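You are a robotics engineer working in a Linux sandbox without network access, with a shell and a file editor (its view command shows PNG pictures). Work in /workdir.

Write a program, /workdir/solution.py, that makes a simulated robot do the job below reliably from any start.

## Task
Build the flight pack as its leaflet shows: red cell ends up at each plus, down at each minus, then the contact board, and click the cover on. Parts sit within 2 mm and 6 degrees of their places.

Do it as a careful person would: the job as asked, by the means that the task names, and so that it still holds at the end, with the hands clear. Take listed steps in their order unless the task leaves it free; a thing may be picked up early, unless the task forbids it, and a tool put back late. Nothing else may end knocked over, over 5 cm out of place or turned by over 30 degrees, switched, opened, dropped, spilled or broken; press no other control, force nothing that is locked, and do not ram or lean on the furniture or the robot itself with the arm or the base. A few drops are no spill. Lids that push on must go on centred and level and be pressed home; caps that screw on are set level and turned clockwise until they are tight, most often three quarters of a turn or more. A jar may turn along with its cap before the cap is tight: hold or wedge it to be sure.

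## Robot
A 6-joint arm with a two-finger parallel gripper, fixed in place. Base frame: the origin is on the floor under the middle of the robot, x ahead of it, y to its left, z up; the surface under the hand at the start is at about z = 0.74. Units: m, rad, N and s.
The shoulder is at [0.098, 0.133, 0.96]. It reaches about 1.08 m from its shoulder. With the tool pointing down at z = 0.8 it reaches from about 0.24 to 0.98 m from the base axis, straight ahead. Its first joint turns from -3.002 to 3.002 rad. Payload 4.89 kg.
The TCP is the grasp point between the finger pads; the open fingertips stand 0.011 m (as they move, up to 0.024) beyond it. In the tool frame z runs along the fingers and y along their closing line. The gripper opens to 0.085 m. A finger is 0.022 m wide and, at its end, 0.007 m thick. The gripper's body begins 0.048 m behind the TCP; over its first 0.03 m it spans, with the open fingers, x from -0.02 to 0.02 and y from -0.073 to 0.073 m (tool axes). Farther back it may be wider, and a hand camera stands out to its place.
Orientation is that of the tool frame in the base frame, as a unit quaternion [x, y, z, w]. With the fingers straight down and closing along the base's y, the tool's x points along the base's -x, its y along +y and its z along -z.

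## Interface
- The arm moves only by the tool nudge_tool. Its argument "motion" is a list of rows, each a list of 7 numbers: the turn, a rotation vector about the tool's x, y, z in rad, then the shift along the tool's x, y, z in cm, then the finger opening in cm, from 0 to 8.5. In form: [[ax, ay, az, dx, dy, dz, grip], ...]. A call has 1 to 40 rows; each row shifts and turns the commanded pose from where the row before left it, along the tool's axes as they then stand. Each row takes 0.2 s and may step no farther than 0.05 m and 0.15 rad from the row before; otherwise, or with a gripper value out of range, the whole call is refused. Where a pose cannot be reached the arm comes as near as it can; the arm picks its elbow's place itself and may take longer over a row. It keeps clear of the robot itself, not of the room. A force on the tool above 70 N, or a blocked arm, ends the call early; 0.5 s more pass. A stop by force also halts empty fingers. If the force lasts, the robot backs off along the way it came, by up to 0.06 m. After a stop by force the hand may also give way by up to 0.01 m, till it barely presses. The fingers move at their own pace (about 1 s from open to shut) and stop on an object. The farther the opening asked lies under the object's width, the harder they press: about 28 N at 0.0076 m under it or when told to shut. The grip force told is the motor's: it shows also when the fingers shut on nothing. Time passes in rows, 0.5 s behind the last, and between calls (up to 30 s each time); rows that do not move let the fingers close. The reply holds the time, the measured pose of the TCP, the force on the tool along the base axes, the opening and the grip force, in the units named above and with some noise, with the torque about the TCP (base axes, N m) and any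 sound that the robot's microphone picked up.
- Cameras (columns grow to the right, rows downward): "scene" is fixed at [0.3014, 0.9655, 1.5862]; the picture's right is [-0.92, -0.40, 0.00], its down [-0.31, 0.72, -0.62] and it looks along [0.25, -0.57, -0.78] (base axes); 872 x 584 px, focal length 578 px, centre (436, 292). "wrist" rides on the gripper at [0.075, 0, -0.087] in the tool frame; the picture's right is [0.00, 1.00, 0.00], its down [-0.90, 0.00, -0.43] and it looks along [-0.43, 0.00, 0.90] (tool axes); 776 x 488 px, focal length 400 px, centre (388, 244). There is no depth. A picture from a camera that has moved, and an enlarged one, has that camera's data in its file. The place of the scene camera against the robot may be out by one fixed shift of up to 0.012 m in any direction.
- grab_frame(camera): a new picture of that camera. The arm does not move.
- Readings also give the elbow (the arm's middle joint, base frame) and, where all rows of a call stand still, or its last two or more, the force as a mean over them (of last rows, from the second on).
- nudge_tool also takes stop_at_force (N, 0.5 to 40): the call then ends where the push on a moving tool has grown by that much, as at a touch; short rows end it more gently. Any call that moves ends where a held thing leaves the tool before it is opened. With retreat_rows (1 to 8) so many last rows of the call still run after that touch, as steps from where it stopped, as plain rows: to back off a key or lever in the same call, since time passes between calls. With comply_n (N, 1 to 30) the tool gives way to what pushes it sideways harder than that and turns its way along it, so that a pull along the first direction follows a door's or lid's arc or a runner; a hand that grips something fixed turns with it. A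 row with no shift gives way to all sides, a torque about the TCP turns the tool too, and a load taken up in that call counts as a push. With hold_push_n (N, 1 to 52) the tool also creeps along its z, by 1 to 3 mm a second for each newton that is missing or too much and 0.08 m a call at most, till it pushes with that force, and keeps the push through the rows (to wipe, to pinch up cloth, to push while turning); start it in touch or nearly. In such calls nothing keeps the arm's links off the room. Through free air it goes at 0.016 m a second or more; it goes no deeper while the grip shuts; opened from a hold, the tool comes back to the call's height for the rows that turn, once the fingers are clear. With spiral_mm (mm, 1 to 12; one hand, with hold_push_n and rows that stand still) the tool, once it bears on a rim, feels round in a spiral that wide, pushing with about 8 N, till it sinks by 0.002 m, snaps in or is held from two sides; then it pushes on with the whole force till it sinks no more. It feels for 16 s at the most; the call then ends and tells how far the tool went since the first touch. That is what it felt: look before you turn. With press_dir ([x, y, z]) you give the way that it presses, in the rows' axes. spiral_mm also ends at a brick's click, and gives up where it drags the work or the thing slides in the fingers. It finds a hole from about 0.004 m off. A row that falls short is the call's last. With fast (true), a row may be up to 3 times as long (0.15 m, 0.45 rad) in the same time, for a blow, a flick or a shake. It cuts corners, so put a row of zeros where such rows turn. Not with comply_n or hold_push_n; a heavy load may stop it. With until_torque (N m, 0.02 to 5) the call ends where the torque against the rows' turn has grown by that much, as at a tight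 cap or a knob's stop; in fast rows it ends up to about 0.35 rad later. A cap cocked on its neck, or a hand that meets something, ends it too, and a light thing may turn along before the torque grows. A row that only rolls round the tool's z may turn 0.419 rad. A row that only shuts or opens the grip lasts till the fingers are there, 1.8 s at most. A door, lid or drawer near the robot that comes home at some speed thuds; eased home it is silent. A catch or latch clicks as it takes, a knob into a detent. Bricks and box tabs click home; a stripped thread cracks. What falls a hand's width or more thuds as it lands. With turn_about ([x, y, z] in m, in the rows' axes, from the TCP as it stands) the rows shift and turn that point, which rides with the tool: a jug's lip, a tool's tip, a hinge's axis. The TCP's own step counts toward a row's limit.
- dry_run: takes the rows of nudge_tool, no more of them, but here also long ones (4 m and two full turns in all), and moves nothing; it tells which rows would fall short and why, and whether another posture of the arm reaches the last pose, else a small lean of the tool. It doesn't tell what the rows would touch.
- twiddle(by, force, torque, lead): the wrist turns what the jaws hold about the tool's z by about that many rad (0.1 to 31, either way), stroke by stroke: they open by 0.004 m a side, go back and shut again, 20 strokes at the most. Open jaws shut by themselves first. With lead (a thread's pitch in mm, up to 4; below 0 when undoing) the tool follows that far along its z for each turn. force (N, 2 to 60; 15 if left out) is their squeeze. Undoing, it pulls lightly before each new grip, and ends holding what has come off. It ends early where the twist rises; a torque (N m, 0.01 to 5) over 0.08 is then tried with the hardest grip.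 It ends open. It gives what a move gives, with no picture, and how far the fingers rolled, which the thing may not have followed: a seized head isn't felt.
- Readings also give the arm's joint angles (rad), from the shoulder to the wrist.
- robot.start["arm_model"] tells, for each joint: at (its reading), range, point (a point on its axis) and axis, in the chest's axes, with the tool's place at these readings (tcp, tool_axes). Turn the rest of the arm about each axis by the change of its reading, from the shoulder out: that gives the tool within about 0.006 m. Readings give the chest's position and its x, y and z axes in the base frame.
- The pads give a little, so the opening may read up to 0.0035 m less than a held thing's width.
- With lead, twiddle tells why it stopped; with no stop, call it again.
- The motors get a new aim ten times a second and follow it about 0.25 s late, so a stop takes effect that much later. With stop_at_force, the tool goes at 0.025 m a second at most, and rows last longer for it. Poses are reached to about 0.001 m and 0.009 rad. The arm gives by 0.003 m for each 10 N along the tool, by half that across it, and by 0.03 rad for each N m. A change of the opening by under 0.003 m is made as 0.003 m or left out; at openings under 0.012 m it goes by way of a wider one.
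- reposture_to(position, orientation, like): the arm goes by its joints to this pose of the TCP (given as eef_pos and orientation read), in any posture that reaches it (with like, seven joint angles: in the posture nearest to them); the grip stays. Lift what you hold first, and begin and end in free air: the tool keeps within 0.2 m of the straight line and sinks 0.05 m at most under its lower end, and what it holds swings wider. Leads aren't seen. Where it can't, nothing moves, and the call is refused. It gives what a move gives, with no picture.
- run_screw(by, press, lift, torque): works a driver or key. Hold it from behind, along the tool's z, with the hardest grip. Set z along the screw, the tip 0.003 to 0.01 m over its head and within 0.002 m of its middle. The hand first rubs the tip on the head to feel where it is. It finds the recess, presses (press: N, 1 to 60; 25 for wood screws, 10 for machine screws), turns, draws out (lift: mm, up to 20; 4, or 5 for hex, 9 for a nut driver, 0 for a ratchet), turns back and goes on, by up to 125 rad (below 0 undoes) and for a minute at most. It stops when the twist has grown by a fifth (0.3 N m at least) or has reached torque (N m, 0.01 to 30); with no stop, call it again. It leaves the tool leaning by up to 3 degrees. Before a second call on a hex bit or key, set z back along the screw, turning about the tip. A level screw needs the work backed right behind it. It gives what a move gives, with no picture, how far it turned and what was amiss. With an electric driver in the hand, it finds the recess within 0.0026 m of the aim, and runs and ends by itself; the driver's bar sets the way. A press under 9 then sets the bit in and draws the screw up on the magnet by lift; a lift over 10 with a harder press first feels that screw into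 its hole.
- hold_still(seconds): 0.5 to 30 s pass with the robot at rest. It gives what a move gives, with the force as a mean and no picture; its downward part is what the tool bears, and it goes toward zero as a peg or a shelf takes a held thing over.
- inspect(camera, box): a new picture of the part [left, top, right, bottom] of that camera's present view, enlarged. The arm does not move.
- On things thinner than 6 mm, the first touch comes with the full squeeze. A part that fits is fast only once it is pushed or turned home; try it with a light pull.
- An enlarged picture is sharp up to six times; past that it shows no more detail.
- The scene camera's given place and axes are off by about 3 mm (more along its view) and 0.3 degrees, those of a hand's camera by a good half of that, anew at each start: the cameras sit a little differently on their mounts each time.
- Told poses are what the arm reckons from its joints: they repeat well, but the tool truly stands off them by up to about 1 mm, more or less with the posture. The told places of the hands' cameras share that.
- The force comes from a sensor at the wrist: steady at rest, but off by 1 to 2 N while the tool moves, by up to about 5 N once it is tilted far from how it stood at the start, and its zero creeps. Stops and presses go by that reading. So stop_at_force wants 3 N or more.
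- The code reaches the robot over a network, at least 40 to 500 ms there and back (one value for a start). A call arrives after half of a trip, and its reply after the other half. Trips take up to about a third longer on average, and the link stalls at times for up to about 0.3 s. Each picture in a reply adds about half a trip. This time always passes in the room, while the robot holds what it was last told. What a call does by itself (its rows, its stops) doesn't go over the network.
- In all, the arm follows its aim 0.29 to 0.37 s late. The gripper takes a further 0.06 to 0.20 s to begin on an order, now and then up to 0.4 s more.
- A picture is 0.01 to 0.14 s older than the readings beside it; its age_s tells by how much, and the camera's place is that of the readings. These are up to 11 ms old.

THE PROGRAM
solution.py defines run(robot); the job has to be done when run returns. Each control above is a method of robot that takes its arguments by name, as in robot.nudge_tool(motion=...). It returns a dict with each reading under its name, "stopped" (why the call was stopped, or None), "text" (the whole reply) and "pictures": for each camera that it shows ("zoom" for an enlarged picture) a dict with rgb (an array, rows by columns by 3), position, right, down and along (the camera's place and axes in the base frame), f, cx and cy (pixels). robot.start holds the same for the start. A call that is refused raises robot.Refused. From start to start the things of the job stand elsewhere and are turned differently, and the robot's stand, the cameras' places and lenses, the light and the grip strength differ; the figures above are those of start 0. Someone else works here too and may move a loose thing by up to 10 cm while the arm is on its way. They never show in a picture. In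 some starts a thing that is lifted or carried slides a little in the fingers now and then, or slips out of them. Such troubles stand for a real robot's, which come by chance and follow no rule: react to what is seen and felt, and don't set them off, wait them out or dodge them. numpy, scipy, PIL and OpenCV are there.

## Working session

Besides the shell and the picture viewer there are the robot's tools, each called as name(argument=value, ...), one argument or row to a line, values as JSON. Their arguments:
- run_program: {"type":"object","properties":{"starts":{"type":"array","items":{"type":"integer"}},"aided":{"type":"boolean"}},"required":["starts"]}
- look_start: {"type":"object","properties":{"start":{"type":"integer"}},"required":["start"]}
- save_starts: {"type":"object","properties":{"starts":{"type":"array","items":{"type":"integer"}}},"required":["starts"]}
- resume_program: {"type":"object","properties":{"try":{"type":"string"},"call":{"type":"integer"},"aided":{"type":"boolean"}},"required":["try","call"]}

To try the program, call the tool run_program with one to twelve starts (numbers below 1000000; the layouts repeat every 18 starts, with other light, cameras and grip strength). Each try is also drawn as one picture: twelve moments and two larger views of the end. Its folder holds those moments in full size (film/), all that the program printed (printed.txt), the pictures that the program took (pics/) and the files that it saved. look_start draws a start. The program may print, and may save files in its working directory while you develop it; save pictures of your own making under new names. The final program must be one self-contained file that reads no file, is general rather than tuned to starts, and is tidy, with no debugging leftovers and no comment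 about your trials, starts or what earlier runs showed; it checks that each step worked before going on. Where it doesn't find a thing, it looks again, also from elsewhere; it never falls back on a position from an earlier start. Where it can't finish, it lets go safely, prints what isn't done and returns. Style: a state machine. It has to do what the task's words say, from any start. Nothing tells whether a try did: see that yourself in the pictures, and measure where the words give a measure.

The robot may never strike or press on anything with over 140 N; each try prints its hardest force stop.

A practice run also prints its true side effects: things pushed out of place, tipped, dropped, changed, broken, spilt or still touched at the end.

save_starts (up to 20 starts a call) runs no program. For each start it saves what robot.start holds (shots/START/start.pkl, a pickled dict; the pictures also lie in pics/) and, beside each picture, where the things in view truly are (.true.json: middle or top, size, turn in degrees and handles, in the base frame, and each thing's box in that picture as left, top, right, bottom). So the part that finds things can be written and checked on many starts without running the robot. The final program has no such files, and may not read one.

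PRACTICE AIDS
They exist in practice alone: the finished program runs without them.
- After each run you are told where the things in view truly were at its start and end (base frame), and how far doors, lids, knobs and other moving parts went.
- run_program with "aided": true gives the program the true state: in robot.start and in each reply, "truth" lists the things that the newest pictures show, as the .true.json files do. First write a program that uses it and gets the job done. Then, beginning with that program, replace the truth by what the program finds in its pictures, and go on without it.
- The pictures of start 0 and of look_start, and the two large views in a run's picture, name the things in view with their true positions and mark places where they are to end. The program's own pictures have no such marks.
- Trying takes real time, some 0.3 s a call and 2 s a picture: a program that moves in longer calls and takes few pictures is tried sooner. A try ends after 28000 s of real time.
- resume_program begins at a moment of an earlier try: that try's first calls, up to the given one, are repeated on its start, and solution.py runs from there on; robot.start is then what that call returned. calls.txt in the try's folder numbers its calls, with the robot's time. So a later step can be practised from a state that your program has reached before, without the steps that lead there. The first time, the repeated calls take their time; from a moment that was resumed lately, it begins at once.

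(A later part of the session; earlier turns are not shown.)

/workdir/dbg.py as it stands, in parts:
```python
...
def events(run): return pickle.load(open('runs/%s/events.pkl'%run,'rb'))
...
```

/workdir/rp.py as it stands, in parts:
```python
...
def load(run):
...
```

```bash
cd /workdir && cat src/p6_job.py
```

```text
# ---------------------------------------------------------------------------- the job

State = Enum("State", "FIND_CASE CALIBRATE CHECK_PACK SURVEY CHOOSE LOOK_CLOSELY FREE_CELL GRASP CARRY MEASURE "
                      "INSERT_CELL LAY_BOARD FIT_COVER PRESS_COVER SET_DOWN RECOVER FINISH DONE")

MOST_SETBACKS, MOST_PLANS, MOST_PRESSES, MOST_STROKES = 25, 90, 3, 6
TOUCH, FEEL, CLICK_PUSH = 6.0, 8.0, 40.0
SQUEEZE = 11 * MM
MOST_CELL_DROP = SOCKET_DEPTH - 11 * MM

# Spots to look at, from the middle of the case, with the tool's yaw and lean in degrees.
SURVEY_ROUNDS = (
    [(-0.07, y, 0, 15) for y in (-0.3, -0.1, 0.1, 0.3)] + [(0.07, y, 0, 0) for y in (0.3, 0.1, -0.1, -0.3)],
    [(x, y, 90, 0) for x, y in ((-0.1, -0.35), (0.12, -0.2), (-0.1, -0.05), (0.12, 0.1), (-0.1, 0.25))],
    [(x, y, -60, 0) for x, y in ((0.1, 0.3), (-0.12, 0.2), (0.1, 0), (-0.12, -0.2), (0.1, -0.35))],
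)


class Setback(Exception):
    """A step did not work; the job looks round again and goes on from what it finds."""


def red_up_in(socket):
    """The leaflet's order: pairs of plus and minus in turn, from the thick pin on."""
    return socket // 2 % 2 == 0


def yaw_of(tool):
    return np.arctan2(-tool.R[0, 1], tool.R[1, 1])


class Job:
    """Each state is a method of the same name that returns the next state."""

    def __init__(self, robot):
        self.robot = robot
        self.arm = Arm(robot)
        self.search = self.search_views()
        self.bench = None
        self.plan = None
        self.purpose = None
        self.holding = False
        self.retried = False
        self.surveyed = False
        self.doubted = False
        self.failed_picks = []
        self.setbacks = self.plans = self.presses = self.strokes = 0
        self.complete = False

    def run(self):
        state = State.FIND_CASE
        while state is not State.DONE:
            try:
                state = getattr(self, state.name.lower())()
            except (Setback, self.robot.Refused, ValueError, cv2.error) as trouble:
                print(f"{state.name}: {trouble}")
                self.setbacks += 1
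                state = State.RECOVER

    # ------------------------------------------------------------------------ helpers

    def travel(self, target):
        if target is None or not self.arm.travel(target):
            raise Setback(f"the hand did not get there ({self.arm.stopped or 'out of reach'})")

    def look_at(self, target, distance, yaw=0.0, lean=0.0, around=None):
        self.travel(viewpoint(target, distance, yaw, lean) or viewpoint(target, distance, 0.0, lean))
        return self.arm.look(around)

    def look_at_pack(self, distance, yaw=0.0, lean=0.0):
        case = self.bench.case
        return self.look_at(case.p, distance, yaw, lean, box_corners(case, 0, np.array([108, 45, 45]) * MM))

    def gap_fits(self):
        return abs(self.arm.gap - self.plan.width) < 5 * MM

    def still_held(self):
        if not self.gap_fits():
            raise Setback(f"the {self.plan.part.name} is not in the fingers")

    def let_go(self, play=RELEASE_PLAY):
        self.arm.grip(min(FULL_OPENING, self.arm.gap + play))
        self.holding = False
        self.arm.load = np.zeros((0, 3))

    def usual_tool(self):
        """The tool over the case, closing across it, with the camera towards the last sockets."""
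        return self.bench.case @ Pose(R=tool_axes(-Y, -Z))

    def wanted(self):
        """The kind of part that goes in next, and for a cell its socket."""
        empty = self.bench.empty_sockets()
        return (Cell, empty[0]) if empty else (Cover if self.bench.in_pack else Board, None)

    def height_over_goal(self):
        return (self.arm.pose @ self.plan.grip.inverse()).p[2] - self.plan.goal.p[2]

    def hover(self, height, point):
        """Brings a point of the held part exactly over its goal, at a height above it."""
        arm, plan = self.arm, self.plan
        tool = plan.goal @ plan.grip
        arrived = arm.travel(arm.raised(tool)) and arm.align(tool.shifted(height * Z), plan.grip.local(point), FEEL)
        self.still_held()
        if not arrived:
            raise Setback(f"the {plan.part.name} did not get over its place")
        note("hover", ((self.arm.pose @ plan.grip.inverse()).world(point) - plan.goal.world(point)) / MM, end=" ")

    def bring_down(self, height, entry):
        """Lowers the held part to a height over its goal. If it catches above entry, it feels for the way in."""
        self.arm.lower(self.height_over_goal() - height, TOUCH)
        self.still_held()
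        note("lowered", self.height_over_goal() / MM, height / MM, self.arm.force)
        if self.height_over_goal() > entry:
            self.arm.press(FEEL, spiral_mm=4)
            self.still_held()
            note("SPIRAL", self.height_over_goal() / MM, self.arm.stopped)
            if self.height_over_goal() > entry:
                raise Setback(f"the {self.plan.part.name} did not go into its place")
            self.arm.move(self.arm.pose.shifted(MM * Z))

    # ------------------------------------------------------------------------ finding the pack

    def search_views(self):
        yield View(self.robot.start["pictures"]["scene"], Camera())
        for x, y in ((0.6, 0.35), (0.55, 0.0), (0.5, 0.6), (0.55, -0.35), (0.75, 0.3), (0.4, 0.25)):
            pose = viewpoint(np.array([x, y, BENCH_Z]), 0.45, 0.0)
            if pose and self.arm.travel(pose):
                yield View(self.robot.grab_frame(camera="wrist")["pictures"]["wrist"], Camera())
                yield View(self.robot.grab_frame(camera="scene")["pictures"]["scene"], Camera())

    def find_case(self):
        self.arm.opening = 0.0
        self.bench = None
        for view in self.search:
            case = match_case(view)
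            if case:
                self.bench = Bench(case)
                return State.CALIBRATE
        print("The case was not found.")
        return State.FINISH

    def calibrate(self):
        """Measures the case and the wrist camera's mount together, and reads the marks."""
        bench, outline = self.bench, case_outline(range(len(SOCKETS)))
        views = [self.look_at_pack(0.24)]
        bench.case = match_case(views[0])
        if bench.case is None:
            return State.FIND_CASE
        views += [self.look_at_pack(0.17, yaw * DEG) for yaw in (90, -90)]
        bench.case, support = fit_outline(views, outline, bench.case, [5, 5, 0, 0, 0, 3, 1.5, 1.5, 2.5, .3, .3, .3],
                                          [6, 4, 2, 1, 1], self.arm.camera)
        for yaw, lean in ((0, 30), (-40, 35), (40, 35)):
            case = by_marks(self.look_at_pack(0.22, yaw * DEG, lean * DEG), bench.case)
            if case and support > 0.5:
                bench.case, bench.measured = case, True
                note("case", case.p / MM, support)
                return State.SURVEY
        return State.FIND_CASE

    def check_pack(self):
        """Looks at what sits in the pack, and at where the case now stands in its nest."""
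        bench = self.bench
        view = self.look_at_pack(0.21)
        if not bench.empty_sockets():
            offset = self.offset_in_pack(Cover, view)
            if offset is not None and np.linalg.norm(offset[:2]) < 2 * MM and offset[2] < 5 * MM:
                clicked = "snap" in self.arm.sounds
                if not clicked and self.presses < MOST_PRESSES:
                    return State.PRESS_COVER
                self.complete = offset[2] < (2 if clicked else 0.6) * MM
                if self.complete:
                    return State.FINISH
            offset = self.offset_in_pack(Board, view)
            if offset is not None and np.linalg.norm(offset[:2]) < 2 * MM and offset[2] < 2 * MM:
                bench.in_pack = [Board(bench.case @ Board.in_pack)]
                return State.CHOOSE
        unclear = [socket for socket in range(len(SOCKETS)) if not self.read_socket(view, socket)]
        bench.case = self.refit_case(view)
        if unclear:
            view = self.look_at_pack(0.21, 60 * DEG)
            for socket in unclear:
                self.read_socket(view, socket)
        note("case", bench.case.p[:2] / MM, len(bench.seated))
        return State.CHOOSE

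    def offset_in_pack(self, kind, view):
        """How far the board or the cover is seen from its place in the pack, or None."""
        place = self.bench.case @ kind.in_pack
        pose, support = kind(place).refit([view])
        if support > 0.3: note(kind.name, support, place.local(pose.p) / MM, turn_vector(place.R.T @ pose.R) / DEG)
        return place.local(pose.p) if support > 0.6 and pose.offset_from(place)[1] < 3.5 * DEG else None

    def read_socket(self, view, socket):
        """Notes whether a socket holds a cell, and which way up; tells whether the picture shows it."""
        bench = self.bench
        cell = red_end_forward([view], bench.seat(socket, True))
        top = standing_cell_outline(np.sign(cell.R[2, 2]) * (SOCKET_DEPTH + 8 * MM))
        filled = fit_outline([view], top, cell, [1, 1, 0.5, 0, 0, 0], [3.5, 2, 1.5]).support
        empty = fit_outline([view], lambda eye: [socket_rim(socket)], bench.case, [1, 1, 0, 0, 0, 0], [3, 2, 1.5])
        if max(filled, empty.support) < 0.68: note("  socket", socket, filled, empty.support)
        if filled > 0.55:
            bench.seated[socket] = bool(cell.R[2, 2] > 0)
        elif empty.support > 0.55:
            bench.seated.pop(socket, None)
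        return max(filled, empty.support) > 0.55

    def refit_case(self, view):
        bench = self.bench
        for solid in bench.pack_solids() + [solid for part in bench.loose for solid in part.solids()
                                            if solid[:, 2].max() > bench.case.p[2]]:
            view.hide(solid)
        case, support = fit_outline([view], case_outline(bench.empty_sockets()), bench.case,
                                    [0.5, 0.5, 0, 0, 0, 0.3], [2.5, 1.5, 1])
        return case if support > 0.5 else bench.case

    def survey(self):
        """Finds the loose parts, with more rounds of pictures while any of them is missing."""
        bench, views = self.bench, []
        self.arm.opening = 0.0
        for spots in SURVEY_ROUNDS:
            for x, y, yaw, lean in spots:
                target = np.array([bench.case.p[0] + x, bench.case.p[1] + y, BENCH_Z])
                views.append(self.look_at(target, 0.42, yaw * DEG, lean * DEG))
            board = None if bench.in_pack else find_board(views, bench.case)
            cover = find_cover(views, bench.case)
            cells = find_cells(views, bench.case, bench.seated_cells()) if bench.empty_sockets() else []
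            cells = [cell for cell in cells if is_borne(cell, [bench.case, cover]) and not bench.take_as_seated(cell)]
            bench.loose = [kind(pose) for kind, poses in ((Cell, cells), (Board, [board]), (Cover, [cover]))
                           for pose in poses if pose]
            note("survey", len(cells), sum(not stands(c) for c in cells), bool(board), bool(cover))
            if len(cells) >= len(bench.empty_sockets()) and (board or bench.in_pack) and cover:
                break
        bench.map_floor(views)
        self.surveyed = True
        return State.CHOOSE

    # ------------------------------------------------------------------------ taking a part

    def plan_for(self, part, grips, goals, most_drop, low_things):
        def untried(grip):
            offsets = [(part.pose @ grip).offset_from(failed) for failed in self.failed_picks]
            return not any(distance < 6 * MM and angle < 20 * DEG for distance, angle in offsets)

        return plan_transfer(self.bench.terrain(part, low_things), part,
                             [(cost, grip) for cost, grip in grips if untried(grip)],
                             goals, most_drop, self.usual_tool())

    def plan_to_pack(self, part, low_things=True):
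        kind, socket = self.wanted()
        if kind is not Cell:
            return self.plan_for(part, part.grips(), [self.bench.case @ kind.in_pack], 0, low_things)
        red_up = red_up_in(socket)
        return self.plan_for(part, part.grips(1 if red_up else -1), Cell.spins(self.bench.seat(socket, red_up)),
                             MOST_CELL_DROP, low_things)

    def plan_to_lay_down(self, cell, low_things=True):
        """A way to lay a cell on a free spot, turned so that it can be taken to the pack from there."""
        grips = [*cell.grips(1), *cell.grips(-1)] if stands(cell.pose) else [*cell.grips(), *cell.grips_by_ends()]
        slanted = [(cost + 12 * grip.R[2, 2] ** 2, grip) for cost, grip in grips if abs(grip.R[2, 2]) < 0.9]
        for spot in self.bench.free_spots():
            onward = [self.plan_to_pack(Cell(cell_at(spot + CELL_RADIUS * Z, heading(yaw * DEG))))
                      for yaw in range(0, 360, 30)]
            for then in sorted(filter(None, onward), key=lambda plan: plan.cost)[:4]:
                plan = self.plan_for(cell, slanted, Cell.spins(then.part.pose), 4 * MM, low_things)
                if plan:
                    return plan
        return None

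    def options(self):
        """The ways to go on, best first: each a purpose, a planner and the parts to try it on."""
        bench = self.bench
        kind, socket = self.wanted()
        parts = [part for part in bench.loose if isinstance(part, kind)]
        parts = list(filter(bench.on_pack, parts)) or parts
        if kind is Cell:
            lying = [cell for cell in parts if not stands(cell.pose)]
            ready = [cell for cell in parts if stands(cell.pose) and (cell.pose.R[2, 2] > 0) == red_up_in(socket)]
            ways = [(State.INSERT_CELL, self.plan_to_pack, ready), (State.INSERT_CELL, self.plan_to_pack, lying),
                    (State.SET_DOWN, self.plan_to_lay_down, lying or ready or parts)]
        else:
            lying, ways = [], [(State.LAY_BOARD if kind is Board else State.FIT_COVER, self.plan_to_pack, parts)]
        yield from ways
        if self.surveyed:
            if self.strokes < MOST_STROKES:
                yield State.FREE_CELL, partial(plan_stroke, bench, near=self.usual_tool()), lying
            for purpose, planner, parts in ways:
                yield purpose, partial(planner, low_things=False), parts

    def choose(self):
        """Picks the next part and a way to take it: straight to the pack if there is one."""
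        bench = self.bench
        self.plans += 1
        if self.plans > MOST_PLANS:
            return State.FINISH
        for socket in [socket for socket, red_up in bench.seated.items() if red_up != red_up_in(socket)]:
            bench.loose.append(Cell(bench.seat(socket, bench.seated.pop(socket))))
        for self.purpose, planner, parts in self.options():
            plans = list(filter(None, map(planner, parts)))
            if plans:
                self.plan = min(plans, key=lambda plan: plan.cost + np.linalg.norm(plan.part.pose.p - bench.case.p))
                note("PLAN", self.purpose.name, self.wanted()[1], getattr(planner, 'keywords', {}).get('low_things', ''), self.plan.part.pose.p, self.plan.part.pose.R[:, 2], self.plan.cost, self.plan.drop, (self.plan.part.pose @ self.plan.grip).R[:, 2])
                return State.LOOK_CLOSELY
        if not self.surveyed:
            return State.SURVEY
        if self.failed_picks:
            self.failed_picks = []
            return State.CHOOSE
        print(f"No {self.wanted()[0].name} was found that the hand can take.")
        return State.FINISH

    def look_closely(self):
        """Measures the part from nearby, and makes sure that nothing round it has been moved."""
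        part, grip = self.plan.part, self.plan.grip
        self.arm.opening = self.plan.width and self.plan.width + GRASP_PLAY
        yaw = yaw_of(part.pose @ grip)
        steps = (0,) if isinstance(part, Cell) and stands(part.pose) else (-0.05, 0.05)
        views = [self.look_at(part.pose.p + step * heading(yaw + np.pi / 2), 0.2, yaw) for step in steps]
        pose, support = part.refit(views)
        note("  close", support, (pose.p - part.pose.p) / MM, end=" ")
        if support < 0.5:
            raise Setback(f"the {part.name} is not where it was")
        if not self.doubted and any(self.bench.changed_near(view, part.pose.p) for view in views):
            self.doubted = True
            raise Setback(f"something has come to stand near the {part.name}")
        distance, angle = pose.offset_from(part.pose)
        part.pose = pose
        if distance > 4 * MM or angle > 6 * DEG:
            return State.CHOOSE
        return State.FREE_CELL if self.purpose is State.FREE_CELL else State.GRASP

    def free_cell(self):
        """Rolls or slides a hemmed-in cell a little way towards the open, under the shut fingertips."""
        arm, plan = self.arm, self.plan
        tool = plan.part.pose @ plan.grip
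        self.strokes += 1
        self.travel(arm.raised(tool))
        arrived = arm.move(tool.shifted(-4 * MM * Z), 5 * MM, stop_at_force=TOUCH)
        note("roll", (arm.pose.p - tool.p) / MM, (plan.goal.p - plan.part.pose.p) / MM)
        if arrived or arm.pose.p[2] > tool.p[2] + 6 * MM:
            raise Setback("the fingertips did not come down on the cell")
        arm.press(TOUCH, slide=(plan.goal.p - plan.part.pose.p) * (1, 1, 0))
        note("rolled", (arm.pose.p - tool.p) / MM, arm.force)
        return State.SURVEY

    def grasp(self):
        arm, part = self.arm, self.plan.part
        tool = part.pose @ self.plan.grip
        self.surveyed = self.doubted = self.retried = False
        self.travel(arm.raised(tool))
        self.failed_picks.append(tool)
        if not arm.move(tool, 5 * MM, stop_at_force=TOUCH) and arm.pose.offset_from(tool)[0] > 3 * MM:
            raise Setback(f"the fingers met something on the way to the {part.name}")
        arm.grip(self.plan.width - SQUEEZE)
        note("grip", arm.gap / MM, arm.force)
        self.still_held()
        self.failed_picks.pop()
        self.holding, self.strokes = True, 0
        self.bench.loose.remove(part)
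        self.plan = self.plan._replace(grip=part.pose.inverse() @ arm.pose)
        arm.load = self.plan.grip.local(np.concatenate(part.shape))
        return State.CARRY

    def carry(self):
        """Takes the part over its place; at a second try beside it, to see it before another background."""
        target = (self.plan.goal @ self.plan.grip).shifted(-70 * MM * self.retried * X)
        arrived = self.arm.travel(self.arm.raised(target))
        self.still_held()
        if not arrived:
            raise Setback(f"the {self.plan.part.name} did not get to its place")
        return State.MEASURE

    def measure(self):
        """Finds how the part sits in the fingers, and fits the rest of the plan to that."""
        arm, plan = self.arm, self.plan
        view = arm.look(arm.pose.world(np.concatenate([arm.load + 12 * MM * corner for corner in CORNERS])))
        pose, support = plan.part.fit_in_hand(view, plan.grip)
        grip = pose.inverse() @ view.tool
        note("  held", support, (plan.grip @ grip.inverse()).p / MM, turn_vector((plan.grip @ grip.inverse()).R) / DEG, end=" ")
        if support < 0.45:
            raise Setback(f"the {plan.part.name} can't be made out in the fingers")
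        arm.load = grip.local(np.concatenate(plan.part.shape))
        self.plan = plan._replace(grip=grip)
        return self.purpose

    # ------------------------------------------------------------------------ putting parts in

    def insert_cell(self):
        arm, plan = self.arm, self.plan
        option = best_goal(self.bench.terrain(), plan.part, plan.grip, Cell.spins(plan.goal), MOST_CELL_DROP, arm.pose)
        if option is None:
            raise Setback("the cell sits too askew in the fingers")
        self.plan = plan._replace(goal=option[1], drop=option[2] + MM)
        self.hover(SOCKET_DEPTH + 4 * MM, -np.sign(plan.goal.R[2, 2]) * CELL_HALF * Z)
        self.bring_down(self.plan.drop, max(self.plan.drop + 3 * MM, 28 * MM))
        self.let_go()
        return State.CHECK_PACK

    def lay_board(self):
        self.hover(PIN_TOP - SEATED_TOP + 6 * MM, np.zeros(3))
        self.bring_down(-3 * MM, 4 * MM)
        self.let_go()
        return State.CHECK_PACK

    def fit_cover(self):
        self.arm.sounds, self.presses = "", 0
        self.hover(PIN_TOP - LEDGE_Z + 4 * MM, -COVER_HEIGHT * Z)
        self.bring_down(-3 * MM, 5 * MM)
        self.let_go(12 * MM)
        return State.CHECK_PACK

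    def press_cover(self):
        """Presses with shut fingertips: first on the cover's middle, later on one end or the other."""
        arm = self.arm
        along = (0, 45, -45)[self.presses] * MM
        self.presses += 1
        tips = self.bench.case.world(Cover.in_pack.p + along * X)
        arm.opening = 0.0
        self.travel(Pose(tips + (tip_depth(0.0) + 12 * MM) * Z, self.usual_tool().R))
        if arm.lower(18 * MM, TOUCH):
            raise Setback("the fingertips did not meet the cover")
        arm.press(CLICK_PUSH)
        note("pressed", (arm.pose.p[2] - tips[2] - tip_depth(0.0)) / MM, arm.force, arm.sounds)
        return State.CHECK_PACK

    def set_down(self):
        """Lowers the held part on to the bench till it touches, and lets go."""
        arm, plan = self.arm, self.plan
        arm.travel(arm.raised(plan.goal @ plan.grip))
        arm.lower(self.height_over_goal() + MM, TOUCH)
        note("set down", self.height_over_goal() / MM, arm.force)
        self.still_held()
        self.let_go(12 * MM)
        plan.part.pose = at_rest(plan.goal) if isinstance(plan.part, Cell) else plan.goal
        self.bench.loose.append(plan.part)
        return State.CHECK_PACK

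    # ------------------------------------------------------------------------ troubles and the end

    def recover(self):
        """A part that is still held gets one more try, then it is put aside. Else all is looked at anew."""
        bench, plan = self.bench, self.plan
        if self.holding and self.gap_fits() and self.setbacks < 2 * MOST_SETBACKS:
            if not self.retried and self.setbacks < MOST_SETBACKS:
                self.retried = True
                return State.CARRY
            option = best_goal(bench.terrain(), plan.part, plan.grip, plan.part.rests(next(bench.free_spots())),
                               4 * MM, self.arm.pose)
            self.plan = plan._replace(goal=option[1] if option else plan.part.pose)
            return State.SET_DOWN
        if self.setbacks >= MOST_SETBACKS:
            return State.FINISH
        if self.arm.opening < self.arm.gap - 2 * MM or self.holding:
            self.let_go()
        if bench is None or not bench.measured:
            return State.FIND_CASE
        bench.loose, self.surveyed = [], False
        return State.CHECK_PACK

    def finish(self):
        """Takes the hand clear and tells what is done."""
        try:
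            self.let_go()
            self.arm.travel(self.arm.raised(self.arm.aim).shifted(0.08 * Z))
        except self.robot.Refused as refusal:
            print(f"The hand could not be taken clear: {refusal}")
        seated = self.bench.seated if self.bench else {}
        wrong = sum(seated.get(socket) != red_up_in(socket) for socket in range(len(SOCKETS)))
        left = [f"{wrong} of the cells"] * bool(wrong) + ["the contact board"] * (not (seated and self.bench.in_pack))
        print("The pack is built." if self.complete else f"Not done: {', '.join([*left, 'the cover'])}.")
        return State.DONE


def note(*values, end="\n"):
    print(*[np.round(v, 3 if np.abs(v).max() < 1 else 1) if isinstance(v, (float, np.ndarray)) else v for v in values], end=end)


def run(robot):
    Job(robot).run()
```

```bash
cd /workdir && cat src/p5_world.py && cat runs/026_start116/printed.txt | head -80
```

```text
# ---------------------------------------------------------------------------- the loose parts

def tool_axes(closing, forward):
    return np.stack([np.cross(closing, forward), closing, forward], axis=1)


class Part:
    """A loose part. Its grips are tool poses in its own frame, each with a cost."""

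    def __init__(self, pose):
        self.pose = pose

    def solids(self):
        return [self.pose.world(corners) for corners in self.shape]

    def refit(self, views):
        return fit_outline(views, self.outline, self.pose, [3, 3, 2, 2, 2, 3], [5, 3, 2, 1.5])

    def fit_in_hand(self, view, grip):
        """The part's pose in the fingers, where it may have slid along the pads or turned between them."""
        def outline(eye):
            return [Edge(grip.local(edge.points), edge.along @ grip.R, edge.falling @ grip.R, edge.tint)
                    for edge in self.outline(grip.world(eye))]

        def fit_from(sunk, angle):
            guess = view.tool.shifted(-sunk * MM * Z).nudged([0, 0, 0, 0, angle * DEG, 0])
            pose, support = fit_outline([view], outline, guess, [3, 0.4, 4, 0.6, 4, 0.6], [5, 3, 2, 1, 1])
            return Fit(pose @ grip.inverse(), support)

        as_taken = fit_from(0, 0)
        slid = max((fit_from(*slide) for slide in product((0, 5, 10, 15), (0, -7, 7, -14, 14))),
                   key=lambda fit: fit.support)
        return slid if slid.support > as_taken.support + 0.1 else as_taken

    def rests(self, spot):
        """Poses in which it can be put aside, given a free spot of bench: back where it came from."""
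        return [self.pose]

    def width_along(self, closing):
        return self.width

    def grip_at(self, tips, closing, forward):
        return Pose(tips - tip_depth(self.width_along(closing)) * forward, tool_axes(closing, forward))


class Cell(Part):
    name = "cell"
    shape = [cell_hull(Pose())]
    outline = staticmethod(cell_outline)

    def refit(self, views):
        slack = [3, 3, 0.5, 0, 0, 0] if stands(self.pose) else [3, 3, 3, 4, 4, 0]
        return fit_cell(views, red_end_forward(views, self.pose), slack, [5, 3, 2, 1.5])

    def width_along(self, closing):
        return 2 * (CELL_HALF if abs(closing[2]) > 0.7 else CELL_RADIUS)

    def grips(self, end=0):
        """Grips from the end that is to be on top (1: the red one), or across the middle (0)."""
        up = Z * (end or 1)
        slants = (0, 12, 20, 30, 45, 55) if end else (90, 75, 105, 60, 120)
        for spin, slant, side in product(range(0, 360, 15), np.array(slants) * DEG, (1, -1)):
            closing = heading(spin * DEG)
            across = np.cross(closing, up)
            forward = across * np.sin(slant) - up * np.cos(slant)
            lean = np.arccos(np.clip(-(self.pose.R @ forward)[2], -1, 1))
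            if lean > 56 * DEG or (slant == 0 and side < 0):
                continue
            cost = (lean ** 2 + bool(end) * slant ** 2) / (35 * DEG) ** 2 + 5 * abs((self.pose.R @ closing)[2])
            depths = (20, 15, 27) if end else (35, 25, 45)
            for (rank, depth), shallow in product(enumerate(depths), (0, 1) if slant > 40 * DEG else (0,)):
                past_axis = max(0, 8 * MM - FINGER_HALF * abs(np.cos(slant))) - 2.5 * MM * shallow
                grip = self.grip_at((CELL_HALF - depth * MM) * up + past_axis * across, side * closing, forward)
                seen_end_on = abs(unit(grip.world(WRIST_MOUNT.p))[2]) > np.cos(20 * DEG)
                yield cost + 0.5 * rank + shallow + 4 * seen_end_on, grip

    def grips_by_ends(self):
        """Grips along the axis of a lying cell, which need no room at its sides."""
        down = unit(-self.pose.R[2] * (1, 1, 0))
        for slant, side in product(np.array([0, -12, 12, -24, 24]) * DEG, (1, -1)):
            forward = turn(slant * Z) @ down
            past_axis = 7.5 * MM - FINGER_HALF * abs(np.sin(slant))
            yield 6 + (slant / (15 * DEG)) ** 2, self.grip_at(past_axis * forward, side * Z, forward)

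    @staticmethod
    def spins(pose):
        return [pose.nudged([0, 0, 0, 0, 0, spin * DEG]) for spin in range(0, 360, 15)]

    def rests(self, spot):
        lying = [cell_at(spot + CELL_RADIUS * Z, heading(yaw * DEG)) for yaw in range(0, 360, 45)]
        standing = [cell_at(spot + CELL_HALF * Z, end * Z) for end in (1, -1)]
        return [pose for rest in lying + standing for pose in self.spins(rest)]


class Board(Part):
    name = "contact board"
    width = 2 * BLOCK[1][0]
    shape = [box_corners(Pose(), -BOARD_THICKNESS / 2 * Z, [*BOARD_HALF, BOARD_THICKNESS / 2]),
             box_corners(Pose(), *BLOCK), box_corners(Pose(), *PLUG)]
    in_pack = Pose((SEATED_TOP + BOARD_THICKNESS) * Z)
    outline = staticmethod(board_outline)

    def grips(self):
        """Grips on the ends of the black block, which leave both holes in the camera's view."""
        for slant, side in product(np.arange(-30, 31, 6) * DEG, (1, -1)):
            tips = (2 * MM + FINGER_HALF * abs(np.sin(slant))) * Z
            yield (slant / (15 * DEG)) ** 2, self.grip_at(tips, side * X, turn(slant * X) @ -Z)


class Cover(Part):
    name = "cover"
    width = 2 * COVER_HALF[1]
    shape = [box_corners(Pose(), -COVER_HEIGHT / 2 * Z, [*COVER_HALF, COVER_HEIGHT / 2])]
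    in_pack = Pose((LEDGE_Z + COVER_HEIGHT) * Z)
    outline = staticmethod(cover_outline)

    def grips(self):
        for slant, along, side in product((0, -12, 12, -24, 24), range(-60, 61, 15), (1, -1)):
            yield (abs(slant) / 6 + abs(along) / 10,
                   self.grip_at(np.array([along, 0, -20]) * MM, side * Y, turn(slant * DEG * Y) @ -Z))


# ---------------------------------------------------------------------------- the bench

def disc(radius):
    size = 2 * int(round(radius / MM)) + 1
    return cv2.getStructuringElement(cv2.MORPH_ELLIPSE, (size, size))


class Terrain:
    """Heights over the patch of bench, in millimetre squares."""

    def __init__(self, corner, heights):
        self.corner, self.heights = corner, heights
        self.widened = {}

    def squares(self, points):
        return np.round((points[..., :2] - self.corner) / MM).astype(np.int32)

    def at(self, image, points):
        index = np.clip(self.squares(points), 0, np.array(image.shape) - 1)
        return image[index[..., 0], index[..., 1]]

    def with_solids(self, solids):
        tops = np.zeros_like(self.heights)
        for corners in sorted(solids, key=lambda corners: corners[:, 2].max()):
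            cv2.fillConvexPoly(tops, cv2.convexHull(self.squares(corners)[:, ::-1].copy()), corners[:, 2].max())
        return Terrain(self.corner, np.maximum(self.heights, tops))

    def lift_needed(self, points, margin):
        """How far the points must rise to clear everything that lies within margin to their sides."""
        if margin not in self.widened:
            self.widened[margin] = cv2.dilate(self.heights, disc(margin))
        return (self.at(self.widened[margin], points) - points[:, 2]).max() + 1.5 * MM


class Bench:
    """What is known to stand on the bench and to sit in the pack."""

    LOW_THINGS = 26 * MM
    LEAFLET_SLOPE = 2.0

    def __init__(self, case):
        self.case = case
        self.measured = False
        self.seated = {}
        self.in_pack = []
        self.loose = []
        self.grid = self.bare = self.floor = self.fixed_floor = None

    def seat(self, socket, red_up):
        return cell_at(self.case.world(SOCKETS[socket] + (SEATED_TOP - CELL_HALF) * Z), Z if red_up else -Z)

    def seated_cells(self):
        return [self.seat(socket, red_up) for socket, red_up in self.seated.items()]

    def take_as_seated(self, cell):
        """Notes a cell that was found at the bottom of a socket; tells whether it was."""
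        for socket in self.empty_sockets():
            if stands(cell) and np.linalg.norm(cell.p - self.seat(socket, True).p) < 2.5 * MM:
                self.seated[socket] = bool(cell.R[2, 2] > 0)
                return True
        return False

    def empty_sockets(self):
        return [socket for socket in range(len(SOCKETS)) if socket not in self.seated]

    def on_pack(self, part):
        """Whether a loose part lies on the case or sticks out of it."""
        points = self.case.local(np.concatenate(part.solids()))
        hulls = [cv2.convexHull(np.float32(corners[:, :2] / MM)) for corners in (points, CORNERS * [*STEP_HALF, 0])]
        return points[:, 2].max() > 0 and cv2.intersectConvexConvex(*hulls)[0] > 20

    def pack_solids(self):
        pins = [box_corners(self.case, [side * PIN_X, 0, 0], [4 * MM, 4 * MM, PIN_TOP]) for side in (-1, 1)]
        parts = [solid for part in self.in_pack for solid in part.solids()]
        return pins + parts + [cell_hull(cell) for cell in self.seated_cells()]

    def solids(self, without=None):
        case = box_corners(self.case, -CASE_HEIGHT / 2 * Z, [*CASE_HALF, CASE_HEIGHT / 2])
        return [case, *self.pack_solids(),
                *(solid for part in self.loose if part is not without for solid in part.solids())]

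    def map_floor(self, views):
        """Where no picture shows bare bench there stands a known part, a low thing or the leaflet."""
        self.grid = grid = patch_grid(self.case, BENCH_Z, MM)
        bare = np.zeros(grid.shape[:2], bool)
        for view in views:
            likeness, seen = view.sample(cv2.erode(bench_likeness(view), disc(MM)), grid)
            bare |= seen & (likeness > 0.5)
        bare = cv2.morphologyEx(bare.astype(np.uint8), cv2.MORPH_OPEN, disc(2 * MM))
        on_bench = np.zeros_like(bare)
        cv2.fillConvexPoly(on_bench, cv2.convexHull(cv2.findNonZero(bare)), 1)
        flat = Terrain(grid[0, 0, :2], np.zeros(bare.shape, np.float32))
        known = flat.with_solids([solid for part in self.loose for solid in part.solids()]).heights > 0
        covered = (1 - bare) & (1 - cv2.dilate(known.astype(np.uint8), disc(7 * MM)))
        behind = covered * (grid[..., 0] > self.case.p[0] + 0.12)
        leaflet = cv2.dilate(cv2.morphologyEx(behind, cv2.MORPH_OPEN, np.ones((90, 90))), np.ones((21, 61)))
        slope = (BENCH_Z + self.LEAFLET_SLOPE * MM * np.cumsum(leaflet, axis=0)).astype(np.float32)
        low = cv2.morphologyEx(covered & on_bench, cv2.MORPH_OPEN, disc(2 * MM))
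        self.bare = (1 - covered) & on_bench
        self.fixed_floor = Terrain(flat.corner, slope)
        self.floor = Terrain(flat.corner, np.maximum(slope, np.float32(BENCH_Z + self.LOW_THINGS * low)))

    def terrain(self, without=None, low_things=True):
        return (self.floor if low_things else self.fixed_floor).with_solids(self.solids(without))

    def free_spots(self):
        """Points of bare bench within easy reach, the roomiest first."""
        free = self.bare & (self.terrain().heights < BENCH_Z + MM)
        room = cv2.distanceTransform(np.pad(free, 1), cv2.DIST_L2, 5)[1:-1, 1:-1] * MM
        reach = np.linalg.norm((self.grid - SHOULDER)[..., :2], axis=-1)
        room -= np.maximum(reach - 0.72, 0) / 2 + np.maximum(0.48 - reach, 0)
        for _ in range(4):
            spot = self.grid[np.unravel_index(room.argmax(), room.shape)]
            room[np.linalg.norm(self.grid - spot, axis=-1) < 0.08] = -1
            yield spot

    def changed_near(self, view, point):
        """Whether a picture shows something on the bench near a point where it was bare."""
        spots = plane_grid(point[0] + np.array([-0.08, 0.08]), point[1] + np.array([-0.08, 0.08]), BENCH_Z, 3 * MM)
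        strange = 1 - bench_likeness(view)
        for solid in self.solids():
            strange[view.silhouette(solid, 10)] = 0
        values, seen = view.sample(strange, spots)
        was_bare = self.floor.at(cv2.erode(self.bare, disc(20 * MM)), spots) > 0
        return (seen & was_bare & (values > 0.7)).sum() > 25


# ---------------------------------------------------------------------------- planning

# goal is where the part is to rest, and drop how far above that the fingers have to let it go.
Plan = namedtuple("Plan", "part grip width goal drop cost")

SIDE_MARGINS = ((7 * MM, 0), (4 * MM, 1), (2 * MM, 3))
GRASP_PLAY, RELEASE_PLAY = 14 * MM, 7 * MM
LONGEST_SLIDE = 40 * MM


def reachable_from_above(pose):
    return reachable(pose) and reachable(pose.shifted(0.11 * Z))


def best_goal(terrain, part, grip, goals, most_drop, near):
    """The cost, goal and drop at which the hand gets lowest, with a turn close to the tool pose near."""
    points = hand_points(part.width_along(grip.R[:, 1]) + RELEASE_PLAY)
    options = []
    for goal in goals:
        tool = goal @ grip
        drop = max(0.0, terrain.lift_needed(tool.world(points), 2 * MM))
        if drop <= most_drop and reachable_from_above(tool):
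            options.append((drop / (20 * MM) + 0.5 * tool.offset_from(near)[1], goal, drop))
    return min(options, key=lambda option: option[0], default=None)


def plan_transfer(terrain, part, grips, goals, most_drop, near):
    """The cheapest grip that is clear and within reach both at the part and at a goal, or None."""
    picks = []
    for cost, grip in grips:
        tool, width = part.pose @ grip, part.width_along(grip.R[:, 1])
        hand = tool.world(np.concatenate([hand_points(width + GRASP_PLAY), hand_points(width)]))
        crowding = next((extra for margin, extra in SIDE_MARGINS if terrain.lift_needed(hand, margin) <= 0), None)
        if crowding is not None and reachable_from_above(tool):
            picks.append((cost + crowding + 0.1 * tool.offset_from(near)[1], grip, width))
    plans = []
    for cost, grip, width in sorted(picks, key=lambda pick: pick[0])[:60]:
        option = best_goal(terrain, part, grip, goals, most_drop, near)
        if option:
            plans.append(Plan(part, grip, width, option[1], option[2], cost + 0.3 * option[0]))
        if len(plans) == 4:
            break
    return min(plans, key=lambda plan: plan.cost, default=None)


def way_out(bench, cell):
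    """A level direction in which a lying cell gets room, and how far it has to go along its axis for that.

    On the bench it rolls to its freer side. Off a low thing it slides till its front half is in the open.
    """
    pose, terrain = cell.pose, bench.terrain(cell)

    def taken(way, ahead, half_width):
        strip = plane_grid(ahead, (-half_width, half_width), 0, 2 * MM)
        points = pose.p + strip @ np.array([way, np.cross(Z, way), Z])
        return ((terrain.at(terrain.heights, points) > BENCH_Z + MM) | (terrain.at(bench.bare, points) == 0)).mean()

    sides = (pose.R[:, 1], -pose.R[:, 1])
    if pose.p[2] < BENCH_Z + CELL_RADIUS + 2 * MM:
        return min(sides, key=lambda way: sum(taken(way, (12 * MM, far * MM), CELL_HALF) for far in (22, 42))), 0.0
    slides = product([np.cross(side, Z) for side in sides], np.arange(20, 130, 10) * MM)
    return min(slides, key=lambda slide: slide[1] + 0.3 * taken(slide[0], slide[1] + np.array([0, 45]) * MM, 25 * MM))


def plan_stroke(bench, cell, near):
    """A stroke of the shut fingertips on a hemmed-in cell, or None. The goal tells how far they travel."""
    pose = cell.pose
    if pose.p[2] > BENCH_Z + CELL_RADIUS + 12 * MM:
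        return None
    way, slide = way_out(bench, cell)
    tall_things = bench.terrain(cell, low_things=False)
    plans = []
    for behind, slant, side in product(np.array([8, 4, 0, -3]) * MM, np.arange(-30, 31, 15) * DEG, (1, -1)):
        forward = turn(slant * way) @ -Z
        tool = Pose(pose.p + CELL_RADIUS * Z - behind * way - tip_depth(0.0) * forward,
                    tool_axes(side * np.cross(forward, way), forward))
        stroke = (min(slide, LONGEST_SLIDE) or 2 * (behind + 8 * MM)) * way
        hand = np.concatenate([tool.shifted(share * stroke).world(hand_points(0.0)) for share in (0, 0.5, 1)])
        if tall_things.lift_needed(hand, 2 * MM) < 4 * MM and reachable_from_above(tool):
            cost = 2 * abs(slant) - behind / (8 * MM) + 0.1 * tool.offset_from(near)[1]
            plans.append(Plan(cell, pose.inverse() @ tool, 0.0, pose.shifted(stroke), 0.0, cost))
    return min(plans, key=lambda plan: plan.cost, default=None)


   [95 nudge_tool] stopped in row 6: the held thing left the tool; the commanded pose is now the measured one | None
CARRY: the cell is not in the fingers
   [120 nudge_tool] stopped in row 5: the held thing left the tool; the commanded pose is now the measured one | None
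CARRY: the cell is not in the fingers
   [208 nudge_tool] stopped in row 21: the held thing left the tool; the commanded pose is now the measured one | thud
CARRY: the cell is not in the fingers
GRASP: the fingers met something on the way to the cell
GRASP: the fingers met something on the way to the cell
   [283 nudge_tool] stopped in row 7: the held thing left the tool; the commanded pose is now the measured one | None
CARRY: the cell is not in the fingers
GRASP: the fingers met something on the way to the cell
GRASP: the fingers met something on the way to the cell
GRASP: the fingers met something on the way to the cell
GRASP: the fingers met something on the way to the cell
GRASP: the fingers met something on the way to the cell
GRASP: the fingers met something on the way to the cell
GRASP: the fingers met something on the way to the cell
GRASP: the fingers met something on the way to the cell
GRASP: the fingers met something on the way to the cell
GRASP: the fingers met something on the way to the cell
GRASP: the fingers met something on the way to the cell
GRASP: the fingers met something on the way to the cell
GRASP: the fingers met something on the way to the cell
GRASP: the fingers met something on the way to the cell
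GRASP: the fingers met something on the way to the cell
GRASP: the fingers met something on the way to the cell
GRASP: the fingers met something on the way to the cell
GRASP: the fingers met something on the way to the cell
GRASP: the fingers met something on the way to the cell
Not done: 3 of the cells, the contact board, the cover.
```

```bash
cd /workdir && cat src/p4_arm.py && sed -n 20,26p runs/026_start116/calls.txt; sed -n 205,240p runs/026_start116/calls.txt; python3 -c "
import pickle
log=pickle.load(open('runs/026_start116/log.pkl','rb'))
print(len(log))
for i in list(range(0,5))+list(range(205,216)): print(i,log[i][0], log[i][2].get('time_s') if isinstance(log[i][2],dict) else None)
for e in pickle.load(open('runs/026_start116/events.pkl','rb')):
    if e[0]=='survey': print(e[1],e[2])
"; wc -l runs/026_start116/calls.txt
```

```text
# ---------------------------------------------------------------------------- the arm

DOWN = np.diag([-1.0, 1.0, -1.0])
SHOULDER = np.array([0.06, 0, 0.96])
SHOULDER_OFFSET, WRIST_LINK, HAND_LENGTH = 0.134, 0.1, 0.242
FULL_OPENING = 85 * MM
FINGER_HALF = 11 * MM
TRAVEL_Z = BENCH_Z + 0.125
CARRY_Z = BENCH_Z + 0.1
GIVE = 0.3 * MM
CALIBRATION_VIEWS = 4

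# Angles of a tool pose (base turn, pitch, side lean, roll) and the arm's first wrist joint.
Posture = namedtuple("Posture", "angles wrist stretch")


def posture(pose):
    centre = pose.p - HAND_LENGTH * pose.R[:, 2] - SHOULDER
    radius = max(np.hypot(centre[0], centre[1]), SHOULDER_OFFSET)
    base = np.arctan2(centre[1], centre[0]) - np.arcsin(SHOULDER_OFFSET / radius)
    lateral = heading(base + np.pi / 2)
    wrist = centre - WRIST_LINK * unit(np.cross(pose.R[:, 2], lateral)) - SHOULDER_OFFSET * lateral
    angles = Rotation.from_matrix(turn(-base * Z) @ pose.R @ DOWN).as_euler("YXZ")
    return Posture(np.array([base, *angles]), SHOULDER + wrist, np.linalg.norm(wrist))


def reachable(pose):
    (_, pitch, side, roll), wrist, stretch = posture(pose)
    return (0.25 < stretch < 0.8 and abs(pitch) < 75 * DEG and abs(side) < 66 * DEG and abs(roll) < 2.9
            and wrist[2] > BENCH_Z + 0.17)


def between(start, end, step):
    """Poses from start to end, on a straight line, that keep the wrist's roll within its range."""
    first, last = posture(start).angles, posture(end).angles
    count = int(max(np.linalg.norm(end.p - start.p) / step, np.abs(last - first).sum() / 0.14)) + 1
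    for share in np.arange(1, count + 1) / count:
        base, *angles = first + share * (last - first)
        yield Pose(start.p + share * (end.p - start.p),
                   turn(base * Z) @ Rotation.from_euler("YXZ", angles).as_matrix() @ DOWN)


def tip_depth(gap):
    """How far the fingertips stand beyond the TCP at an opening."""
    return (0.94 * np.sqrt(58 ** 2 - (gap / MM / 2 - 4.5) ** 2) - 30.2) * MM


def hand_parts(gap):
    """The hand as convex parts, each given by eight corners in the tool's frame; fingers first."""
    def part(x, near_y, near_z, far_y, far_z):
        ends = {-1: (far_y, far_z), 1: (near_y, near_z)}
        return np.array([[x[int(i > 0)], ends[k][0][int(j > 0)], ends[k][1]] for i, j, k in CORNERS]) * MM

    def block(x, y, z):
        return part(x, y, z[1], y, z[0])

    inner, tip = gap / MM / 2, tip_depth(gap) / MM
    finger = [block((-11, 11), (inner, inner + 7.5), (tip - 38, tip)),
              block((-7, 7), (inner + 7, inner + 14), (tip - 38, tip - 6)),
              part((-11, 11), (inner + 2, inner + 14), tip - 35, (inner, inner + 24), tip - 45),
              part((-14, 14), (inner, inner + 32), tip - 44, (inner, 73), -72)]
    body = [block((-20, 20), (-73, 73), (-100, -70)),
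            block((-20, 20), (-43, 43), (-70, -48)),
            block((-45, 45), (-45, 45), (-290, -95)),
            block((38, 101), (-21, 21), (-122, -78)),
            block((-61, -37), (-17, 17), (-121, -83))]
    return finger + [corners * (1, -1, 1) for corners in finger] + body


FINGER_PARTS = 8


def skin(corners, spacing):
    """Points all over the faces of a part with eight corners."""
    counts = [int(np.linalg.norm(corners[i] - corners[0]) / spacing) + 2 for i in (4, 2, 1)]
    shares = np.array(list(product(*(np.linspace(-1, 1, count) for count in counts))))
    shares = shares[np.abs(shares).max(axis=1) == 1]
    return np.prod(1 + shares[:, None] * CORNERS, axis=2) / 8 @ corners


@lru_cache(maxsize=None)
def hand_points(gap):
    return np.concatenate([skin(corners, 6 * MM if index < FINGER_PARTS else 16 * MM)
                           for index, corners in enumerate(hand_parts(gap))])


def viewpoint(target, distance, yaw, lean=0.0):
    """A tool pose from which the wrist camera has the target in open view, or None.

    The tool leans away from the robot by lean, or by more where the arm's reach asks for it.
    """
    outward = unit((target - SHOULDER) * (1, 1, 0))
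    sight = WRIST_MOUNT.world(distance * unit([0, -0.22, 1]))
    for angle in np.arange(lean, 50 * DEG, 5 * DEG):
        axes = turn(angle * np.cross(outward, Z)) @ turn(yaw * Z) @ DOWN
        pose = Pose(target - axes @ sight, axes)
        if reachable(pose):
            return pose
    return None


class Arm:
    """Moves the tool in the base frame and takes wrist pictures.

    aim is the commanded pose, pose the measured one, and load the corners of what is held,
    in the tool's frame.
    """

    def __init__(self, robot):
        self.robot = robot
        self.camera = Camera()
        self.camera_offsets = []
        self.opening = FULL_OPENING
        self.load = np.zeros((0, 3))
        self.sounds = ""
        self.take_readings(robot.start)
        self.aim = self.pose

    def take_readings(self, reply):
        self.pose = Pose(reply["eef_pos"], Rotation.from_quat(reply["orientation"]).as_matrix())
        self.gap = reply["finger_gap"]
        self.force = np.array(reply["wrist_force"])
        self.stopped = reply["stopped"]
        self.sounds += str(reply.get("heard") or "")

    def follow(self, path, **guards):
        """Runs through the poses of a path; tells whether it got to the end without a stop."""
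        for first in range(0, len(path), 40):
            rows = []
            for pose in path[first:first + 40]:
                step = self.aim.inverse() @ pose
                rows.append([*turn_vector(step.R).tolist(), *(100 * step.p).tolist(), 100 * self.opening])
                self.aim = pose
            self.take_readings(self.robot.nudge_tool(motion=rows, **guards))
            distance, angle = self.aim.offset_from(self.pose)
            if self.stopped or distance > 12 * MM or angle > 5 * DEG:
                self.aim = self.pose
                return False
        self.keep_aim_close()
        return True

    def keep_aim_close(self):
        """The arm takes its aim in coarse steps, so the reckoned aim is tied to the measured pose."""
        self.aim = Pose(self.pose.p + np.clip(self.aim.p - self.pose.p, -0.6 * MM, 0.6 * MM),
                        turn(np.clip(turn_vector(self.aim.R @ self.pose.R.T), -0.005, 0.005)) @ self.pose.R)

    def move(self, target, step=0.04, **guards):
        return self.follow(list(between(self.aim, target, step)), **guards)

    def raised(self, pose):
        """The pose lifted as far as it takes for hand and load to pass over everything on the bench."""
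        body = np.concatenate([*hand_parts(self.opening), self.load])
        level = CARRY_Z if len(self.load) else TRAVEL_Z
        return pose.shifted(Z * max(0, level - pose.world(body)[:, 2].min()))

    def travel(self, target):
        """Straight up, across, and straight down to the target."""
        start, end = self.raised(self.aim), self.raised(target)
        path = [self.raised(pose) for pose in between(start, end, 0.04)]
        if start.p[2] > self.aim.p[2] + MM:
            path = [*between(self.aim, start, 0.025), start, *path]
        if end.p[2] > target.p[2] + MM:
            path = [*path, end, *between(end, target, 0.025)]
        return self.follow(path)

    def align(self, target, point, force):
        """Moves to the target, unless it meets force, and brings a point of the tool's frame to its place."""
        place = target.world(point)
        arrived = self.move(target, 5 * MM, stop_at_force=force)
        for _ in range(3):
            twist = turn_vector(target.R @ self.pose.R.T)
            twist[np.abs(twist) < 0.0055] = 0
            shift = place - Pose(self.pose.p, turn(twist) @ self.pose.R).world(point)
            shift[np.abs(shift) < (0.55 * MM, 0.55 * MM, 2 * MM)] = 0
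            if not arrived or not (twist.any() or shift.any()):
                break
            arrived = self.follow([Pose(self.aim.p + shift, turn(twist) @ self.aim.R)])
        return arrived

    def lower(self, depth, force):
        """Sinks straight down, and stops early where the push has grown by force."""
        return self.move(self.aim.shifted(-depth * Z), 5 * MM, stop_at_force=force)

    def press(self, force, slide=(0, 0, 0), **options):
        """Pushes straight down with a force from where the tool is in touch, and slides along meanwhile."""
        rows = [[0, 0, 0, *(100 * (slide @ self.aim.R) / 10).tolist(), 100 * self.opening]] * 10
        self.take_readings(self.robot.nudge_tool(motion=rows, hold_push_n=force,
                                                 press_dir=(-Z @ self.aim.R).tolist(), **options))
        self.aim = self.pose.shifted(-GIVE * max(0.0, self.force[2]) * Z)

    def grip(self, opening):
        self.opening = opening
        self.follow([self.aim])

    def look(self, points=None):
        """A wrist picture, enlarged around the given points, with the fingers masked out."""
        if points is None:
            picture = self.robot.grab_frame(camera="wrist")["pictures"]["wrist"]
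        else:
            picture = self.robot.inspect(camera="wrist", box=self.box_around(points))["pictures"]["zoom"]
        view = View(picture, self.camera)
        nominal = self.pose @ WRIST_MOUNT
        self.camera_offsets.append([*(view.told.p - nominal.p), *turn_vector(view.told.R @ nominal.R.T)])
        if len(self.camera_offsets) <= CALIBRATION_VIEWS:
            offset = np.mean(self.camera_offsets, axis=0)
            self.camera.told_shift, self.camera.told_turn = offset[:3], turn(offset[3:])
        for corners in hand_parts(self.gap)[:FINGER_PARTS]:
            view.hide(view.tool.world(corners), int(view.focal * 0.015))
        return view

    def box_around(self, points):
        lens = self.robot.start["pictures"]["wrist"]
        local = (self.pose @ WRIST_MOUNT).local(points)
        pixels = local[:, :2] / np.maximum(local[:, 2:], 0.01) * lens["f"] + (lens["cx"], lens["cy"])
        size = np.array(lens["rgb"].shape[1::-1])
        low = np.clip(pixels.min(axis=0) - 15, 0, size - 100)
        high = np.clip(pixels.max(axis=0) + 15, low + 100, size)
        return [int(value) for value in (*low, *high)]


20 41.4 s grab_frame
21 43.6 s nudge_tool
22 44.0 s grab_frame
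23 46.4 s nudge_tool
24 46.7 s grab_frame
25 49.5 s nudge_tool
26 49.9 s grab_frame
205 459.7 s inspect
206 465.3 s nudge_tool
207 465.6 s grab_frame
208 468.6 s nudge_tool
209 469.0 s grab_frame
210 472.9 s nudge_tool
211 478.9 s nudge_tool
212 480.7 s nudge_tool
213 488.1 s nudge_tool
214 488.5 s inspect
215 490.1 s nudge_tool
216 493.1 s nudge_tool
217 494.3 s nudge_tool
218 495.5 s nudge_tool
219 496.7 s nudge_tool
220 499.7 s nudge_tool
221 501.1 s nudge_tool
222 508.7 s nudge_tool
223 509.1 s inspect
224 515.1 s nudge_tool
225 515.5 s grab_frame
226 518.5 s nudge_tool
227 518.8 s grab_frame
228 522.3 s nudge_tool
229 528.3 s nudge_tool
230 530.1 s nudge_tool
231 535.2 s nudge_tool
232 536.8 s nudge_tool
233 540.2 s nudge_tool
234 540.6 s inspect
235 545.1 s nudge_tool
236 545.5 s grab_frame
237 548.6 s nudge_tool
238 548.9 s grab_frame
239 551.8 s nudge_tool
240 552.1 s grab_frame
743
0 start 46.4
1 grab_frame None
2 nudge_tool 49.5
3 grab_frame None
4 nudge_tool 52.9
205 nudge_tool 522.3
206 nudge_tool 528.3
207 nudge_tool 530.1
208 nudge_tool 535.2
209 nudge_tool 536.8
210 nudge_tool 540.2
211 inspect None
212 nudge_tool 545.1
213 grab_frame None
214 nudge_tool 548.6
215 grab_frame None
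2 18
99 115
124 140
212 228
236 252
260 276
287 303
311 327
335 351
359 375
383 399
407 423
431 447
455 471
479 495
503 519
527 543
551 567
575 591
599 615
623 639
647 663
671 687
695 711
719 735
765 runs/026_start116/calls.txt
```

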